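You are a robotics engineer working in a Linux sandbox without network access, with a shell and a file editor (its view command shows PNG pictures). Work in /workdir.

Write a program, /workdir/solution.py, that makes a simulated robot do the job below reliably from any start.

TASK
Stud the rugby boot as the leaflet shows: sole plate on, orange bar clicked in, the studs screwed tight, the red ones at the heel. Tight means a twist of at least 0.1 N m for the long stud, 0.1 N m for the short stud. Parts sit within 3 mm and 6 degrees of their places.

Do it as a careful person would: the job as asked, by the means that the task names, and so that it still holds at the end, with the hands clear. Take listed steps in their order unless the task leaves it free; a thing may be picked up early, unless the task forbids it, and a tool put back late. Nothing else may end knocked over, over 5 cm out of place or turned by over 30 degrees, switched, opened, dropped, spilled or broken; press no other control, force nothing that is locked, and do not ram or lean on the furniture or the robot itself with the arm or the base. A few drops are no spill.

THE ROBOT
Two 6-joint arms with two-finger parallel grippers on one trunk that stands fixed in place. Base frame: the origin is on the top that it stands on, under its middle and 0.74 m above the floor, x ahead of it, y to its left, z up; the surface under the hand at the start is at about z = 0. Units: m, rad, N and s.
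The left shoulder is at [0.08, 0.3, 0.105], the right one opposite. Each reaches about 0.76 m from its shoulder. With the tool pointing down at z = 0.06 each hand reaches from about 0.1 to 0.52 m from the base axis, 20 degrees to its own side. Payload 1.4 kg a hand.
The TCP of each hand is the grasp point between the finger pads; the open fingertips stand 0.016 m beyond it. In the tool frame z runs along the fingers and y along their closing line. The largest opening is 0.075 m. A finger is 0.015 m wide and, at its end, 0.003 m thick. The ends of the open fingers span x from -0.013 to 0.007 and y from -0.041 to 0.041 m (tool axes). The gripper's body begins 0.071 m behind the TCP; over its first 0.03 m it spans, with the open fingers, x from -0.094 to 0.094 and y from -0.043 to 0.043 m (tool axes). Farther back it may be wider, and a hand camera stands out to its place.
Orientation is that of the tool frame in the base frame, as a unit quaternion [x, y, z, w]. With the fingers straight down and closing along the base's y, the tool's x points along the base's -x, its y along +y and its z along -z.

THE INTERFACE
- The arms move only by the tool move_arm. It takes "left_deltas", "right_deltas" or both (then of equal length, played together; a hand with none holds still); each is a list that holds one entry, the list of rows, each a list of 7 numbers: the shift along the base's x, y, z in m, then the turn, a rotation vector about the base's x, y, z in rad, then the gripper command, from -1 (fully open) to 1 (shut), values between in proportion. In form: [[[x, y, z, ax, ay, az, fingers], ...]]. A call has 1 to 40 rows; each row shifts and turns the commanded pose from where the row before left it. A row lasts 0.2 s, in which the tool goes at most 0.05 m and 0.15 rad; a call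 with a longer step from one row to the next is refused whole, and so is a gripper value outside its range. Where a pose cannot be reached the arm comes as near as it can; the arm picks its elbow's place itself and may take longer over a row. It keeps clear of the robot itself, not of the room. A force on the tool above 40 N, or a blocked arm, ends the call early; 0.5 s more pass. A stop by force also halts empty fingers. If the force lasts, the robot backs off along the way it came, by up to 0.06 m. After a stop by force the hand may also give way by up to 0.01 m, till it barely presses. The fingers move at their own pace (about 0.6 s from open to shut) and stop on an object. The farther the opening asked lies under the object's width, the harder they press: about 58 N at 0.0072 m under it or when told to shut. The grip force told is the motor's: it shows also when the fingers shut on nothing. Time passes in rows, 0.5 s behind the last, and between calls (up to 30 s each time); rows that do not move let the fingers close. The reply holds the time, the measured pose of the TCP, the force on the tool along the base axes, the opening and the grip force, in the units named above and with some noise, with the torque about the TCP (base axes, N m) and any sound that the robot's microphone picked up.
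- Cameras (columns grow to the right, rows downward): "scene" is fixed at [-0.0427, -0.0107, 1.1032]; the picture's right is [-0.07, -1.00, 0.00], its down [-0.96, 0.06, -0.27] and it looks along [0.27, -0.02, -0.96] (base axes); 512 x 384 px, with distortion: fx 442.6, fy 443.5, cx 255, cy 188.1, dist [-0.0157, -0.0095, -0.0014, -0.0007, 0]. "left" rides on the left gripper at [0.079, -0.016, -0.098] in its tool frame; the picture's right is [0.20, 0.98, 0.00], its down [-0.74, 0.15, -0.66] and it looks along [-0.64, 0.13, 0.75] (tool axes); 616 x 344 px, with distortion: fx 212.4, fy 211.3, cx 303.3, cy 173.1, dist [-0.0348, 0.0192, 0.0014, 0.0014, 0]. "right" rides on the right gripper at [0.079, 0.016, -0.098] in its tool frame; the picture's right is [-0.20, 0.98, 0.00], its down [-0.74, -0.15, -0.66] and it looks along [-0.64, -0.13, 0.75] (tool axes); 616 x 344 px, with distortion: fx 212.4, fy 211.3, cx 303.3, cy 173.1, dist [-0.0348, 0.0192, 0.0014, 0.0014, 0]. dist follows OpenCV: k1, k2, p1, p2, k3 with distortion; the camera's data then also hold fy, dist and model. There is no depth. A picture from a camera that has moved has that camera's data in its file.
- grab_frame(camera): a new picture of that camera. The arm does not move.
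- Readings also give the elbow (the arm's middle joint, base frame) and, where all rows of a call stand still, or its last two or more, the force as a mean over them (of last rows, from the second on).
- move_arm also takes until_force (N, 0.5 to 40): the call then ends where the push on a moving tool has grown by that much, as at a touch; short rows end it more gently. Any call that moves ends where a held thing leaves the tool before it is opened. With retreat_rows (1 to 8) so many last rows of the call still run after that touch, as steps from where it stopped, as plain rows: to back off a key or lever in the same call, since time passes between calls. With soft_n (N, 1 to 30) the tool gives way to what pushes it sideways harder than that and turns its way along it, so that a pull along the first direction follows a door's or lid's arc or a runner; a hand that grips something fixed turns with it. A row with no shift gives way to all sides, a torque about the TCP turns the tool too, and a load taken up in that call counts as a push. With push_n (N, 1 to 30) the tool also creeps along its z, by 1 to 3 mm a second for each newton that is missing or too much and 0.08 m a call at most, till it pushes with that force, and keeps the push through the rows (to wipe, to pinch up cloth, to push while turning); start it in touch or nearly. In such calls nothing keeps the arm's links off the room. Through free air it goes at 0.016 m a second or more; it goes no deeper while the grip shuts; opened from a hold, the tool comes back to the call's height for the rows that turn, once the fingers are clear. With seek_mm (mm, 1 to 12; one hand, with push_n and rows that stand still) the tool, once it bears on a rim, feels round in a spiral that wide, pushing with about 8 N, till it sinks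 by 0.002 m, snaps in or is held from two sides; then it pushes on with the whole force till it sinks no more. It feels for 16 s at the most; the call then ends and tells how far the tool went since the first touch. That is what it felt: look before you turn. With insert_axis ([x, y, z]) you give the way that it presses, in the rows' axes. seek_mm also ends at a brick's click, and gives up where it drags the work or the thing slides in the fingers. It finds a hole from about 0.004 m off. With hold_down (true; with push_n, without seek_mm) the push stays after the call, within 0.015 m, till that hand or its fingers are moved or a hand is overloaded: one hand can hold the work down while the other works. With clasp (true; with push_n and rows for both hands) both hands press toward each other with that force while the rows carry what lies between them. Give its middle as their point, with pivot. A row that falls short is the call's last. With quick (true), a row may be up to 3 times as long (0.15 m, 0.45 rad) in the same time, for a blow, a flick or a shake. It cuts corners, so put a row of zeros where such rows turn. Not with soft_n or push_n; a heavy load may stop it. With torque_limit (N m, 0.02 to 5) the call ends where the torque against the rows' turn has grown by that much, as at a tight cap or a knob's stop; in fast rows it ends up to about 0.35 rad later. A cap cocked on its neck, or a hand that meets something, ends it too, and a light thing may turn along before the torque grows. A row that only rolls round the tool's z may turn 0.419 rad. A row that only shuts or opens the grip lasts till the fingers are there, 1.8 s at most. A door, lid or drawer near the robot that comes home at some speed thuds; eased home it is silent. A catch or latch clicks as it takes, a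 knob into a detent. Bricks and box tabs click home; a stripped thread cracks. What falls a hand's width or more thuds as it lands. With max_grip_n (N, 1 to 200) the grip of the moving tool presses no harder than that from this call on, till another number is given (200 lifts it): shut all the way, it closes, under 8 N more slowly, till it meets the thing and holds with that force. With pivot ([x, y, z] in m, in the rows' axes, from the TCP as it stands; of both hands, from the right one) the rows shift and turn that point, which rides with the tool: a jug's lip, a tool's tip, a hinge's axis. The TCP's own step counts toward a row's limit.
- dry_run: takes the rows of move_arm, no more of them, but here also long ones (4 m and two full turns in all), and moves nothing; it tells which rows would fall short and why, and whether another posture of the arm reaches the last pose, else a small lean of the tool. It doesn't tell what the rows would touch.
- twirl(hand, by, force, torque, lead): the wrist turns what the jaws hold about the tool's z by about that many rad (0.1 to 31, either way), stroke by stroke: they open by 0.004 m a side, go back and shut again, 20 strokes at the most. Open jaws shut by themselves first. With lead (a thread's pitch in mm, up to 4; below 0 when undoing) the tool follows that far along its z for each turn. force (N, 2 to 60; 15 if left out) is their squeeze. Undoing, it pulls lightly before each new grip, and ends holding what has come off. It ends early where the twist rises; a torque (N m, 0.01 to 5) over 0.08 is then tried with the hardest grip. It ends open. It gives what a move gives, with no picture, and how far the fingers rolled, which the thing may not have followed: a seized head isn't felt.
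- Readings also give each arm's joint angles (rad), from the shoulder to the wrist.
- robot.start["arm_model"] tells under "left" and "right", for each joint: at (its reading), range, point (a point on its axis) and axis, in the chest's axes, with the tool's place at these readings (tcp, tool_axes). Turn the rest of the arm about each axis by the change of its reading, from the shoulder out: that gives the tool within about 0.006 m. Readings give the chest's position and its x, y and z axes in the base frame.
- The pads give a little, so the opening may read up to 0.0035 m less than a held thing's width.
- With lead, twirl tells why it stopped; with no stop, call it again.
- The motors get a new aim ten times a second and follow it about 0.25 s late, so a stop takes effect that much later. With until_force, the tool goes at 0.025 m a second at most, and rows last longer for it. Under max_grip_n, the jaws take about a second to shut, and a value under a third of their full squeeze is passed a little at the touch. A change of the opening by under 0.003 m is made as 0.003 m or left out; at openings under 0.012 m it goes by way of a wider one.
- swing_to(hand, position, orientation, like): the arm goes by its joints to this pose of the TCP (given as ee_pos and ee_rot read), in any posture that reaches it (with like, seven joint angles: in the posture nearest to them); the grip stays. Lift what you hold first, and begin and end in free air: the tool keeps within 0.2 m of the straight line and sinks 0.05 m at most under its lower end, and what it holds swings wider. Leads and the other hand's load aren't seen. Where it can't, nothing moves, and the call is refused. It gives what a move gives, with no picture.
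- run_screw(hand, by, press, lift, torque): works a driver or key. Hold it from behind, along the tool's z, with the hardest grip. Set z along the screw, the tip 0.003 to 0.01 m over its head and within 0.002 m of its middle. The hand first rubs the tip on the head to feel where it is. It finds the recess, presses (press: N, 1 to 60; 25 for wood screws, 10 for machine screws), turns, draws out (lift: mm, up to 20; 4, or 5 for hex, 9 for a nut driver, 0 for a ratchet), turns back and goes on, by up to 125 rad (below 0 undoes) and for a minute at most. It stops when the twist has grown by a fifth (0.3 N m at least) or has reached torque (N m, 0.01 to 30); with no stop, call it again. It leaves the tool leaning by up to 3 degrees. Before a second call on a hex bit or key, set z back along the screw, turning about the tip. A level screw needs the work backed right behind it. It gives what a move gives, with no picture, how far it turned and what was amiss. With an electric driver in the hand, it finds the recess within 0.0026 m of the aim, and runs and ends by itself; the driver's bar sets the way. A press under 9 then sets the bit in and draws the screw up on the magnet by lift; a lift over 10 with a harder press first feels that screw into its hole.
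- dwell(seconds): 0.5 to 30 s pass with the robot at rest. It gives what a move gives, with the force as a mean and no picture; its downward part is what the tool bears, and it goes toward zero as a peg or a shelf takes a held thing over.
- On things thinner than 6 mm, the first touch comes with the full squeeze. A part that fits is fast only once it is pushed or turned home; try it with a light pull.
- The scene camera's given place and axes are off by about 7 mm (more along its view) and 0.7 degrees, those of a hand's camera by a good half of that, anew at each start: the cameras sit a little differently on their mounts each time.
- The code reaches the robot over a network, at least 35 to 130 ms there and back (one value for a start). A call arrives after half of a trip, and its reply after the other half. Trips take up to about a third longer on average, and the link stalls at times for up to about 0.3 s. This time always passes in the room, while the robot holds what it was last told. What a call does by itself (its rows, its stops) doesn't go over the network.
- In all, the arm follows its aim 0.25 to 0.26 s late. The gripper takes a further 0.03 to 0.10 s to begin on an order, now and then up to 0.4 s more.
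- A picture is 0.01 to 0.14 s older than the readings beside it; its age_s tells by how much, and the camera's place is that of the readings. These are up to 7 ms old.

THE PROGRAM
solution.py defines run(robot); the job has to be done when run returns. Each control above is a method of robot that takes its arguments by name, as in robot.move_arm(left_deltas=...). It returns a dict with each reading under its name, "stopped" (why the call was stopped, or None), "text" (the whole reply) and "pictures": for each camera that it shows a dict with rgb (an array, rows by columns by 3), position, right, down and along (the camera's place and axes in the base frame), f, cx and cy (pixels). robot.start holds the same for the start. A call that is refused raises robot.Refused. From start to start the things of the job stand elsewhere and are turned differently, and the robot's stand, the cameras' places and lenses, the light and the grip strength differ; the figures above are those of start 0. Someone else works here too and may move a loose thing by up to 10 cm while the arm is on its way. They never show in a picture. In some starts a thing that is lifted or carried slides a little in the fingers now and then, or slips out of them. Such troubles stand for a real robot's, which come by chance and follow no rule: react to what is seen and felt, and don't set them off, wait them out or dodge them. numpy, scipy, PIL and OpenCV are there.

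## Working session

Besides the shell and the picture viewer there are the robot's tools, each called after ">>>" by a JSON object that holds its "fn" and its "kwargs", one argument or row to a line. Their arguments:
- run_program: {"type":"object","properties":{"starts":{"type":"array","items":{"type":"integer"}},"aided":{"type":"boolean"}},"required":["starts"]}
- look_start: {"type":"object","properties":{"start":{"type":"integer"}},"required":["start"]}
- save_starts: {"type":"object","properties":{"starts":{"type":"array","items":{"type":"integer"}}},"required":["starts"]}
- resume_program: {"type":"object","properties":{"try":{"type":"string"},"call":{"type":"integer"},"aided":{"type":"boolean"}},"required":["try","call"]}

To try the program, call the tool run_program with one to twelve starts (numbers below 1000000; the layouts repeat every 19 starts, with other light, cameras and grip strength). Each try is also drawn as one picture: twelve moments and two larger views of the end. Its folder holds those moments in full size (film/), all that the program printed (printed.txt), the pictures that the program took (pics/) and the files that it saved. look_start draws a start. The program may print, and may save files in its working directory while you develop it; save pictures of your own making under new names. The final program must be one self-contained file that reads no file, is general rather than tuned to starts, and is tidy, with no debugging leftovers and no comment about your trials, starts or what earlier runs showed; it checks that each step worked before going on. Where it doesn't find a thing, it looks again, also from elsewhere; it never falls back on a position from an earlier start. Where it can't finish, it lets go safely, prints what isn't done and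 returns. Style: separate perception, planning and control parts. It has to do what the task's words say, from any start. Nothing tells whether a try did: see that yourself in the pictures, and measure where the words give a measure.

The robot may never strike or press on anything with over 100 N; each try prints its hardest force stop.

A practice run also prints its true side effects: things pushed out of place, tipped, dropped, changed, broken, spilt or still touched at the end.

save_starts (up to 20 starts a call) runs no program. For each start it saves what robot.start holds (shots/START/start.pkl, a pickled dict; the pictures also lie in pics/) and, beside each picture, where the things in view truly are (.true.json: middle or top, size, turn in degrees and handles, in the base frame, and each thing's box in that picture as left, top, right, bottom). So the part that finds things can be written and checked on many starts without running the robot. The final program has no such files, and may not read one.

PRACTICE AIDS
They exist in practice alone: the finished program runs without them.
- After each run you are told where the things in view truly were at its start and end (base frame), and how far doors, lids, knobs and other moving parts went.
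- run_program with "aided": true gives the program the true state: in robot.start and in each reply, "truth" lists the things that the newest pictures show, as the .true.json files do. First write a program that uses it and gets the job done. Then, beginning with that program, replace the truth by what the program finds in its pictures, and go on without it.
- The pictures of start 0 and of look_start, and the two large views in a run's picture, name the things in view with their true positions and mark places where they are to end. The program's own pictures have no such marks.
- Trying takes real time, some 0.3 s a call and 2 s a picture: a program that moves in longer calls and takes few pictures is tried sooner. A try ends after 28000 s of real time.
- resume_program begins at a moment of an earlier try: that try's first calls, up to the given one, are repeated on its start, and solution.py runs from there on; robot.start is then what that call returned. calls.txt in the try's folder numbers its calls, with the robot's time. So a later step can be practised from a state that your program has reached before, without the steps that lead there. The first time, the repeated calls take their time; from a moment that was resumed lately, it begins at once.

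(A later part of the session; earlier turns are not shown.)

View /workdir/runs/047_start204/film.png

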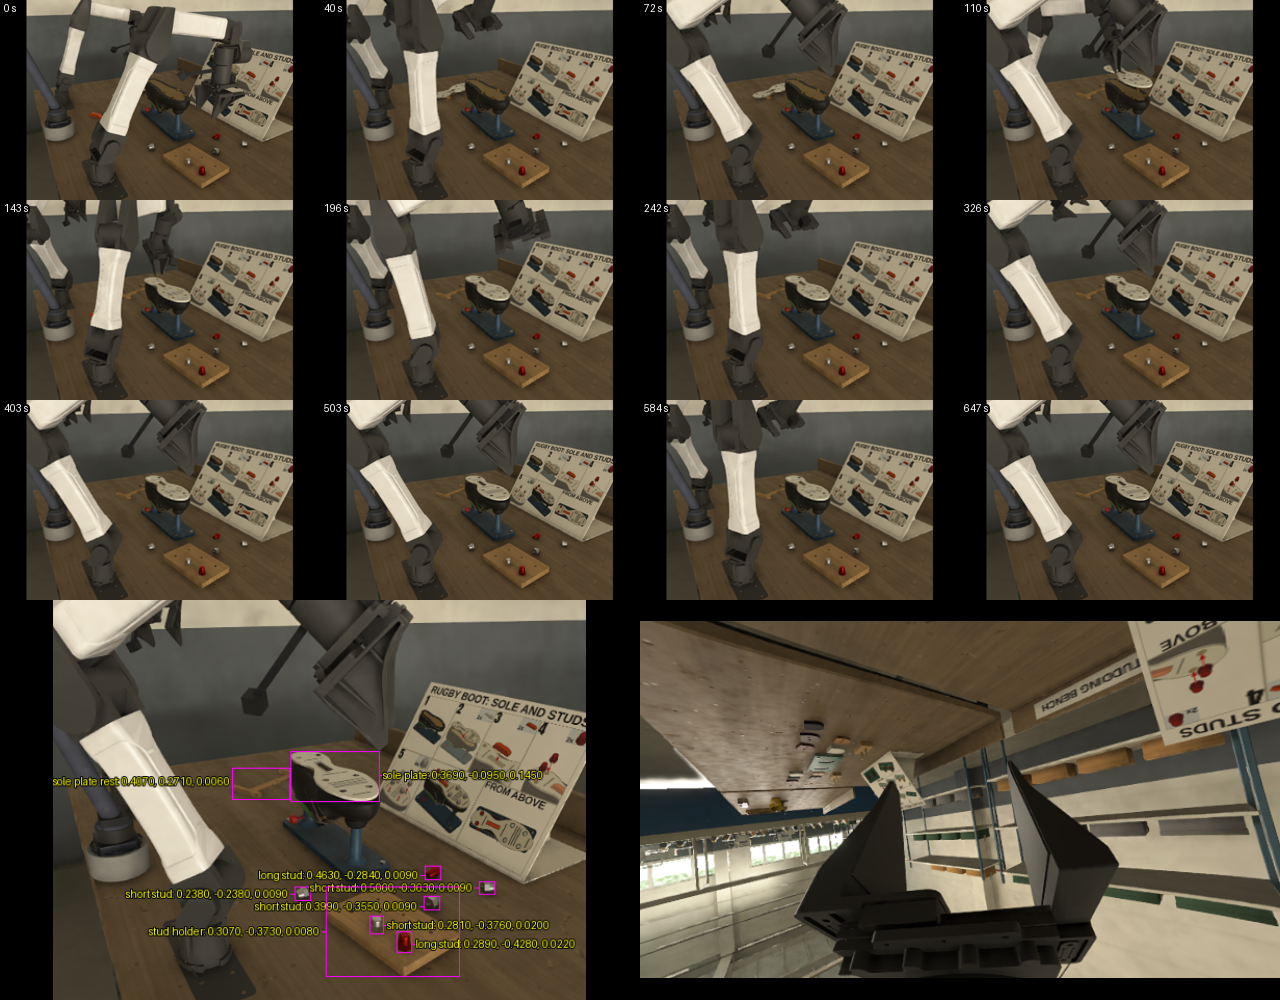

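```bash
cd /workdir && cat parts.txt && wc -l dev/p*.py && cat dev/p8_job.py
```

```text
dev/p0_geom.py dev/p2_calib.py dev/p3_vision.py dev/p4_parts.py dev/p4b_spots.py dev/p5_map.py dev/p7_scene.py dev/p1_plan.py dev/p9_grips.py dev/p6_arm.py dev/p8_job.py
   123 dev/p0_geom.py
    89 dev/p1_plan.py
   243 dev/p2_calib.py
   295 dev/p3_vision.py
    88 dev/p4_parts.py
   144 dev/p4b_spots.py
    77 dev/p5_map.py
   264 dev/p6_arm.py
   267 dev/p7_scene.py
   482 dev/p8_job.py
   335 dev/p9_grips.py
  2407 total

# ======================================================================================
# Control: fetching things
# ======================================================================================

# Joint vectors of the left arm with the hand above everything and its camera on the table.
OVERVIEWS = np.array([(-0.5, -0.4, 1.33, 1.5, 0, 0), (-0.35, 0, 1.15, 1.5, -0.7, 1.9),
                      (0.35, -0.2, 1.3, 1.5, -0.5, 1.8), (-0.7, -0.2, 1.2, 1.5, 0.6, -1.8)])
HOVER = 0.04
WIDTHS = {"plate": (0.011, 0.052), "bar": (0.011, 0.062), "long": (0.013, 0.031), "short": (0.013, 0.027)}
NAMES = {"plate": "sole plate", "bar": "orange bar", "long": "red stud", "short": "grey stud"}


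class Carried(NamedTuple):
    """A thing in hand: as it lay, the move that took it, and its pose in the tool frame."""
    part: Part
    move: Move
    held: np.ndarray


def note(*a):
    pass


class Handler:
    """Looks for things, picks them up and lays them down, one arm at a time."""

    def __init__(self, robot):
        self.arms = [Arm(robot, hand) for hand in HANDS]
        self.scene = Scene(robot, self.arms)
        self.planner = Planner(self.scene)
        self.carried, self.slip, self.turn = None, None, 0

    def rest(self, arm):
        if not arm.resting:
            arm.travel(arm.rest, self.planner.obstacles(arm))

    def park(self):
        for arm in self.arms:
            self.rest(arm)

    def go(self, arm, goal, part=None):
        """Take an arm to a joint vector, with the other arm out of its way."""
        self.rest(next(other for other in self.arms if other is not arm))
        arm.travel(goal, self.planner.obstacles(arm, part))

    def hover(self, arm, T, height=HOVER, part=None):
        self.go(arm, arm.motors(shifted(T, height * Z)), part)

    def look(self, arm):
        view = self.scene.look(arm)
        self.scene.refresh(view, empty=not len(arm.load))
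        return view

    def go_look(self, point, distance, arms=None, **how):
        """A picture of a point by the arm that gets it most easily; None if neither can."""
        options = [(arm, *self.planner.viewpoint(arm, point, distance, **how)) for arm in arms or self.arms]
        arm, goal, cost = min(options, key=lambda option: option[2])
        if not np.isfinite(cost):
            return None
        arm.open(FULL_OPENING)
        self.go(arm, goal)
        return self.look(arm)

    def overview(self):
        """Pictures of the whole table, each time from somewhat different places. The arms begin and end at rest."""
        views, sway = [self.scene.look()], np.sin(2.4 * self.turn) * np.array([0.15, 0, 0, 0, 0.1, 0])
        self.turn += 1
        for arm in self.arms:
            arm.open(FULL_OPENING)
            for q in OVERVIEWS + sway:
                arm.drive(paced(arm.chain, [arm.q, q * MIRROR[arm.hand]], 0.04), rest=2)
                views.append(self.scene.look(arm))
            arm.drive(paced(arm.chain, [arm.q, arm.rest], 0.04))
        return views

    def survey(self):
        """Find the large things, and look at the boot from all sides."""
        for arm in self.arms:
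            if not arm.resting:
                lifted = np.minimum(arm.q, [9, -0.25, 9, 9, 9, 9])
                arm.drive(paced(arm.chain, [arm.q, lifted, arm.rest], 0.035))
        for _ in range(3):
            self.scene.take_in(self.overview())
            if len(self.scene.things) == len(KINDS):
                break
        if "boot" not in self.scene.things:
            raise Trouble("the boot is not in sight")
        for arm in self.arms[::-1]:
            for side in (-1.2, 0.8):
                self.go_look(self.scene.frame("boot")[:3, 3], 0.24, [arm], side=side * MIRROR[arm.hand][0], slant=0.8)

    def strays(self, kind, clearness):
        """Look whether a small part lies on the boot."""
        view = kind in PIECES and self.go_look(self.scene.frame("plate")[:3, 3], 0.17)
        return self.scene.strays(view, kind, clearness) if view else []

    def leads(self, kind):
        """Places at which to look for a thing: on the boot if it slipped there, those known, those that new
        overviews show, and the boot again."""
        slip, self.slip = self.slip, None
        if slip is not None and self.scene.over_boot(slip):
            yield from self.strays(kind, 1.5)
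        yield from self.scene.places(kind)
        for _ in range(2):
            note("overview", kind)
            self.park()
            self.scene.take_in_again(self.overview())
            yield from self.scene.places(kind) + self.scene.hints.get(kind, [])
        yield from self.strays(kind, 1)

    def find(self, kind):
        """Look closely at the likeliest places of a thing till it is seen."""
        for point in self.leads(kind):
            view = self.go_look(point, 0.26 if kind == "plate" else 0.17)
            part = view and self.scene.inspect(view, kind, point)
            if not part or kind in PIECES:
                self.scene.forget(kind, point)
            if part:
                self.scene.remember(kind, part.middle)
                return part
            note("not there", kind, point)
        raise Trouble(f"no {NAMES[kind]} is in sight")

    def approach(self, part, move):
        """Hover over a thing and look again. Returns it as it is now, and whether the move still suits it."""
        move.arm.open(move.opening)
        self.hover(move.arm, move.take, part=part)
        seen = self.scene.inspect(self.look(move.arm), part.kind, part.middle, part)
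        if seen is None:
            note("gone", part)
            return self.find(part.kind), False
        seen = facing_like(seen, part)
        change = untwist(inv(footing(part)) @ footing(seen))
        move.take = footing(seen) @ inv(footing(part)) @ move.take
        return seen, norm(change[:3]) < 0.008 and norm(change[3:]) < 0.2 and norm(seen.T[:3, 2] - part.T[:3, 2]) < 0.3

    def pick(self, part, move):
        """Grip a thing and lift it."""
        arm, T = move.arm, part.T
        arm.line(shifted(move.take, 0.009 * Z))
        arm.settle(move.take, [PINCH], 0.008, 0.0012, 3)
        if part.kind in STUD_LENGTH and not part.on_end and move.take[2, 0] > 0.2:
            arm.line(shifted(move.take, -0.004 * Z), 0.004, touching=True)
            floor = lowest(arm.tool) - part.ground
            T = shifted(T, np.clip(floor, -0.004, 0.004) * Z)
            note("floor", floor)
        else:
            arm.line(move.take, 0.004)
            arm.settle(move.take, [PINCH], 0, 0.002, 2)
        if part.kind == "plate":
            arm.sink(shifted(move.take, -0.001 * Z))
        note("at part", part, apply(arm.tool, PINCH) - apply(move.take, PINCH))
        arm.grip(0, STUD_GRIP if part.kind in STUD_LENGTH else FULL_GRIP)
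        held = centred(inv(arm.tool) @ T, part.kind)
        note("gripped", arm.opening)
        if not WIDTHS[part.kind][0] < arm.opening < WIDTHS[part.kind][1]:
            self.let_go(arm, move.opening)
            raise Trouble(f"the fingers missed the {NAMES[part.kind]}")
        self.scene.forget(part.kind, part.middle)
        arm.load, self.carried = load_balls(part.kind, held), Carried(part, move, held)
        arm.rise(HOVER, 0.008)

    def let_go(self, arm, opening):
        arm.load, self.carried = (), None
        arm.grip(opening)
        arm.rise(HOVER, 0.01)

    def put_down(self, T):
        """Lay what is carried down with the tool in pose T."""
        part, move, held = self.carried
        arm = move.arm
        self.hover(arm, T)
        arm.line(shifted(T, 0.006 * Z))
        arm.line(shifted(T, -0.002 * Z), 0.003, touching=True)
        part = Part(part.kind, arm.tool @ held, 0.0)
        if part.kind == "plate":
            self.scene.place_plate(part.T)
        self.scene.remember(part.kind, part.middle)
        self.let_go(arm, move.opening)
        self.look(arm)

    def fetch(self, kind, seat):
        """Get a thing in hand with a grip that can put it in its seat, a pose that `seat()` tells."""
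        part = self.find(kind)
        for _ in range(8):
            move = self.planner.move(part, seat())
            note("plan", part, move)
            try:
                if move is None:
                    raise Trouble(f"there is no way to grip the {NAMES[kind]}")
                if kind == "plate" and move.final and not self.scene.covered():
                    self.hover(move.arm, move.leave)
                    self.look(move.arm)
                part, suits = self.approach(part, move)
                if not suits:
                    continue
                self.pick(part, move)
            except Trouble:
                self.planner.failed += [move] if move else []
                self.scene.remember(kind, part.middle, first=False)
                raise
            if move.final:
                return move
            self.put_down(move.leave)
            part = self.find(kind)
        raise Trouble(f"the {NAMES[kind]} could not be taken")

    def present(self, insist=False):
        """Hold what is carried over its seat and look at both. Returns its pose in the tool frame; if it isn't seen
        clearly, the last one known will do unless told to `insist`."""
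        part, move, held = self.carried
        arm = move.arm
        self.hover(arm, move.leave, HOVER + 0.01)
        if part.kind == "plate":
            seen = self.scene.plate_in_hand(self.scene.look(arm), held)
        else:
            first = self.look(arm)
            arm.line(shifted(move.leave, 0.03 * Z))
            seen = self.scene.part_in_hand([first, self.look(arm)], part.kind, held)
        note("in hand", part.kind, held, held if seen is None and not insist else seen, arm.tool)
        if seen is not None:
            self.carried = Carried(part, move, seen)
        elif insist:
            raise Trouble(f"the {NAMES[part.kind]} does not sit right in the fingers")
        return self.carried.held

    def recover(self):
        """After trouble: put what is in hand back where it was, or else let go of it low down, and get clear."""
        self.turn += 1
        move = self.carried and self.carried.move
        if move and not len(move.arm.load):
            self.slip = move.arm.tool[:3, 3]
        elif move:
            try:
                move.arm.rise(0.02)
                self.put_down(move.take)
            except Trouble:
                move.arm.lower(max(apply(move.arm.tool, PINCH)[2] - 0.02, 0.001), step=0.01, until_force=10)
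        self.carried = None
        for arm in self.arms:
            if not arm.resting:
                self.let_go(arm, max(arm.opening + 0.012, STROKE_OPENING))
                self.rest(arm)


# ======================================================================================
# Control: the job
# ======================================================================================

BAR_SEAT = pose(SLOT - PLATE_THICKNESS * Z)
STUDS = ("long", "long", "short", "short", "short", "short")          # for HOLES, from heel to toe
TWIST = 0.2          # N m, at which a stud counts as tight
IDLE_TWIST = 0.12          # N m, which the wrist's friction shows in a stroke
MOST_TAPS, MOST_STROKES = 14, 130
MISHAPS = (Trouble, ValueError, LookupError)          # a fit or a plan may come to nothing, too


class Job(Handler):
    """The leaflet's steps. Each raises Trouble unless its result is seen, heard or felt."""

    def __init__(self, robot):
        super().__init__(robot)
        self.screwing = None

    def set_in(self, arm, T, spots):
        """Lower the plate over the inserts, where it is in tool pose T, and wiggle it if it catches on them."""
        def height():
            return (apply(arm.tool, spots) - apply(T, spots))[:, 2]

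        arm.line(shifted(T, (PLATE_THICKNESS + 0.004) * Z), 0.008)
        arm.settle(T, spots, PLATE_THICKNESS + 0.003, 0.0005, 6)
        note("hover", arm.landing(T, spots)[0].mean(0))
        arm.lower(height().mean() + 0.003, step=0.002)
        note("lowered", (apply(arm.tool, spots) - apply(T, spots)).mean(0), height())
        for size in (0.002, 0.003, 0.004, 0.005):
            if height().max() < 0.45 * PLATE_THICKNESS:
                break
            level, middle = shifted(T, height().mean() * Z), apply(T, spots).mean(0)
            sway = [turned(shifted(level, size * direction(angle)), 3 * size * np.sin(1.5 * angle) * Z, middle)
                    for angle in np.arange(12) * np.pi / 3]
            arm.follow(np.array(sway + [level]), push=-1.5 * Z)
            note("wiggled", (apply(arm.tool, spots) - apply(T, spots)).mean(0), height())

    def fit_plate(self):
        move = self.fetch("plate", lambda: self.scene.frame("boot"))
        arm, held = move.arm, self.present(insist=True)
        self.set_in(arm, self.scene.frame("boot") @ inv(held), apply(held, HOLES[[0, 1, 4, 5]]))
        self.scene.place_plate(arm.tool @ held)
        self.let_go(arm, move.opening)
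        self.look(arm)
        off = apply(inv(self.scene.frame("boot")) @ self.scene.frame("plate"), HOLES) - HOLES
        note("plate off", off.mean(0), off[:, 2], "plate" in self.scene.in_sight)
        if "plate" not in self.scene.in_sight or off[:, 2].max() > 0.0015 or norm(off).max() > 0.003:
            raise Trouble("the sole plate has not dropped over the inserts")

    def tuck_in(self, arm, seat, held):
        """Dip one corner of the bar into the slot, slide it into the slot's corner, and lay the bar down.
        Returns whether the slot's side stopped it."""
        seat = facing_like(Part("bar", seat, 0), Part("bar", arm.tool @ held, 0)).T
        end = np.sign(held[0, 0])

        def tool(side, inward, height, pitch, roll):
            """The tool's pose with the bar's corner so many mm inside and above the slot's, and the bar tilted."""
            corner, R = MM * np.array([30 * end, 7 * side, 0]), rot(end * pitch * Y) @ rot(-side * roll * X)
            shift = MM * np.array([-end * inward[0], -side * inward[1], height])
            return seat @ at(corner + shift, R, corner) @ inv(held)

        side = max((-1, 1), key=lambda side: arm.chain.slack(arm.motors(tool(side, (5, 2), 8, 0.18, 0.12))))
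        corner, dipped = apply(held, MM * np.array([30 * end, 7 * side, 0])), tool(side, (5, 2), 5, 0.18, 0.12)
        along, across = end * seat[:3, 0], side * seat[:3, 1]
        arm.line(shifted(dipped, 0.006 * Z), 0.008)
        arm.settle(dipped, [corner], 0.005, 0.0007, 4)
        arm.lower((apply(arm.tool, corner) - apply(dipped, corner))[2] + 0.003, corner)
        last = dipped
        for shape, step, push in ((((4, -0.5), 2, 0.18, 0.12), 0.002, across), (((3, -0.5), 1, 0.18, 0), 0.004, across),
                                  (((-1, 0), 1, 0.18, 0), 0.004, 1.5 * along), (((-1, 0), 1, 0, 0), 0.004, along)):
            T = tool(side, *shape)
            arm.follow(between(last, T, step, corner), push=push - 1.5 * Z, spot=corner)
            last = T
            if (apply(arm.tool, corner) - apply(T, corner)) @ across > 0.0045:
                return False
        return True

    def fit_bar(self):
        def seat():
            return self.scene.frame("plate") @ BAR_SEAT

        if not any(arm.snapped for arm in self.arms):
            move = self.fetch("bar", seat)
            for _ in range(3):
                held = self.present()
                if self.tuck_in(move.arm, seat(), held) or move.arm.snapped:
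                    move.arm.press(apply(held, 0.002 * Z), 36)
                    break
                move.arm.rise(0.02)
            if not move.arm.snapped:
                raise Trouble("the orange bar has not clicked in")
            self.let_go(move.arm, move.opening)
        self.scene.fitted("bar", seat())
        note("bar done")

    def tap_in(self, arm, T, tip, doubt):
        """Tap with a stud's shank round its place in tool pose T, first beside it for the height.
        Returns whether it has sunk, or been twitched in the fingers, as by the mouth of its hole."""
        search, levels, skids, width = HoleSearch(yaw_of(T), doubt), [], [0 * Z], arm.opening
        offset, gap = 0.0045 * direction(yaw_of(T) + np.pi / 2), 0.006
        arm.line(shifted(T, offset + gap * Z), 0.008, tip)
        for _ in range(MOST_TAPS):
            target = shifted(T, offset - np.mean(skids, axis=0) + (np.median(levels[:3]) if levels else -0.001) * Z)
            arm.settle(target, [tip], gap, 0.0005 if levels else 0.001, 2)
            aim = arm.landing(target, [tip])[0][0] + apply(target, tip) - apply(T, tip)
            arm.lower((apply(arm.tool, tip) - apply(target, tip))[2] + 0.004, tip)
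            spot = apply(arm.tool, tip) - apply(T, tip)
            note("tap", offset[:2], aim[:2], spot, arm.q - arm.aim)
            if arm.opening < width - 0.001 or (levels and spot[2] < np.median(levels[-5:]) - 0.001):
                return True
            levels.append(spot[2])
            skids.append(0.5 * (spot - aim) * (1, 1, 0))
            for place, surely in ((spot, 0.8), ((spot + aim) / 2, 0.6), (offset, 0.3)):
                search.missed(place, surely)
            offset, gap = search.likeliest(), 0.003
            arm.lower(-gap, tip)
        return False

    def catch_thread(self, arm, T, tip):
        """Turn a stud that is in its hole a little way, and try with a light pull whether its thread holds."""
        point = apply(arm.tool, tip)
        start = at(point, T[:3, :3], tip)
        arm.follow(np.array([turned(start, -angle * Z, point) for angle in np.linspace(0, CATCH, 18)]), push=-2.5 * Z)
        note("turned", apply(arm.tool, tip) - point)
        return (apply(arm.bear(2.0 * Z), tip) - point)[2] <= 0.005

    def start_stud(self, kind, hole):
        """Set a stud in its hole so that it holds."""
        def seat():
            return self.scene.frame("plate") @ pose(hole)

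        move = self.fetch(kind, seat)
        arm, shaken = move.arm, False
        for doubt in (0.002, 0.004, 0.006):
            held = self.present(insist=shaken)
            tip = apply(held, -SHANK * Z)
            T = at(seat()[:3, 3], tool_axes(yaw_of(move.leave), np.arctan2(-held[0, 2], -held[2, 2])), tip)
            shaken = self.tap_in(arm, T, tip, doubt)
            if shaken and self.catch_thread(arm, T, tip):
                break
            arm.rise(0.015)
        else:
            raise Trouble("the stud's thread does not catch")
        self.screwing = Screwing(kind, hole, arm.facing())
        self.let_go(arm, move.opening)
        note("started")

    def stroke(self, arm, stud, turn, last):
        """Grip a stud and turn it as far as the yaw `last`. Returns whether it is tight."""
        first = yaw_of(arm.tool)
        stopped = arm.follow(turn(last, 0.14 if stud.height > 0.001 else 0.07), touching=True, grip=0,
                             torque_limit=TWIST, max_grip_n=STUD_GRIP)
        note("stroke", int(round(stud.turned / STROKE)), apply(arm.tool, PINCH) - apply(turn(yaw_of(arm.tool), 1)[-1], PINCH), arm.opening, wrap(yaw_of(arm.tool) - last), bool(stopped))
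        if arm.opening < WIDTHS[stud.kind][0]:
            stud.misses += 1
            raise Trouble("the fingers missed the stud")
        tight = stopped or arm.twist > IDLE_TWIST + 0.7 * TWIST
        if tight:
            stopped = arm.follow(turn(yaw_of(arm.tool) - 0.2, 0.03), touching=True, torque_limit=TWIST)
            tight = stopped or arm.twist > IDLE_TWIST + 1.2 * TWIST
            note("tight", bool(tight), wrap(first - yaw_of(arm.tool)))
        stud.flats, stud.turned = arm.facing(), stud.turned + wrap(first - yaw_of(arm.tool))
        return bool(tight)

    def screw_down(self, stud):
        """Turn a stud stroke by stroke till it bears a twist without giving; three times over, if that comes early."""
        centre = apply(self.scene.frame("plate"), stud.hole)
        arm, yaw, lean, _ = max(((arm, *self.planner.stroke(arm, centre)) for arm in self.arms),
                                key=lambda plan: min(plan[3], 1.2) + 0.3 * (norm(plan[0].q - plan[0].rest) > 0.2))

        def turn(last, step):
            first = yaw_of(arm.tool)
            angles = first + np.linspace(0, wrap(last - first), int(abs(wrap(last - first)) / step) + 2)[1:]
            return np.array([stud.tool(centre, angle, lean) for angle in angles])

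        arm.open(STROKE_OPENING)
        self.hover(arm, stud.tool(centre, stud.facing(yaw), lean))
        self.look(arm)
        centre = apply(self.scene.frame("plate"), stud.hole)
        ready = stud.tool(centre, stud.facing(yaw), lean)
        arm.line(shifted(ready, 0.006 * Z), 0.006)
        arm.line(ready, 0.003)
        friction, patience, stalls = arm.friction, 1, 0
        for _ in range(MOST_STROKES):
            miss = apply(arm.tool, PINCH) - apply(stud.tool(centre, yaw_of(arm.tool), lean), PINCH)
            note("ready", int(round(stud.turned / STROKE)), miss)
            if norm(miss / (0.003, 0.003, 0.0017)) > patience:
                arm.follow(turn(yaw - STROKE, 0.14), touching=True)
                patience += 0.2
            else:
                tight = self.stroke(arm, stud, turn, yaw - STROKE)
                patience, stalls = 1, (stalls + 1) * tight
                if stalls > (0 if stud.height < 0.001 else 2):
                    break
            arm.follow(turn(stud.facing(yaw), 0.14), grip=STROKE_OPENING)
        else:
            raise Trouble("the stud does not get tight")
        arm.friction, arm.offset = friction, np.zeros(6)
        self.scene.fitted(stud.kind, self.scene.frame("plate") @ pose(stud.hole))
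        self.let_go(arm, STROKE_OPENING)

    def fit_stud(self, kind, hole):
        """A stud that the fingers keep missing before they have turned it much has left its hole."""
        stud = self.screwing
        if stud is None or stud.hole is not hole or (stud.misses > 1 and stud.turned < 2 * STROKE):
            self.start_stud(kind, hole)
        self.screw_down(self.screwing)

    def attempt(self, step, tries=7):
        """Do a step, and after trouble do it again. Returns the last trouble if it stays undone."""
        for _ in range(tries):
            try:
                return step()
            except MISHAPS as trouble:
                last = trouble
                note("trouble", str(trouble))
                with contextlib.suppress(*MISHAPS):
                    self.recover()
        return last


def run(robot):
    job = Job(robot)
    steps = [("find the boot", job.survey), ("put the sole plate on", job.fit_plate),
             ("click the orange bar in", job.fit_bar)]
    steps += [(f"screw a {NAMES[kind]} tight in hole {k + 1}", functools.partial(job.fit_stud, kind, hole))
              for k, (kind, hole) in enumerate(zip(STUDS, HOLES))]
    for k, (_, step) in enumerate(steps):
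        trouble = job.attempt(step)
        if trouble:
            print(f"Stopped: {trouble}. Not done:", "; ".join(name for name, _ in steps[k:]))
            break
    else:
        print("The boot is studded.")
    job.attempt(job.park)
```

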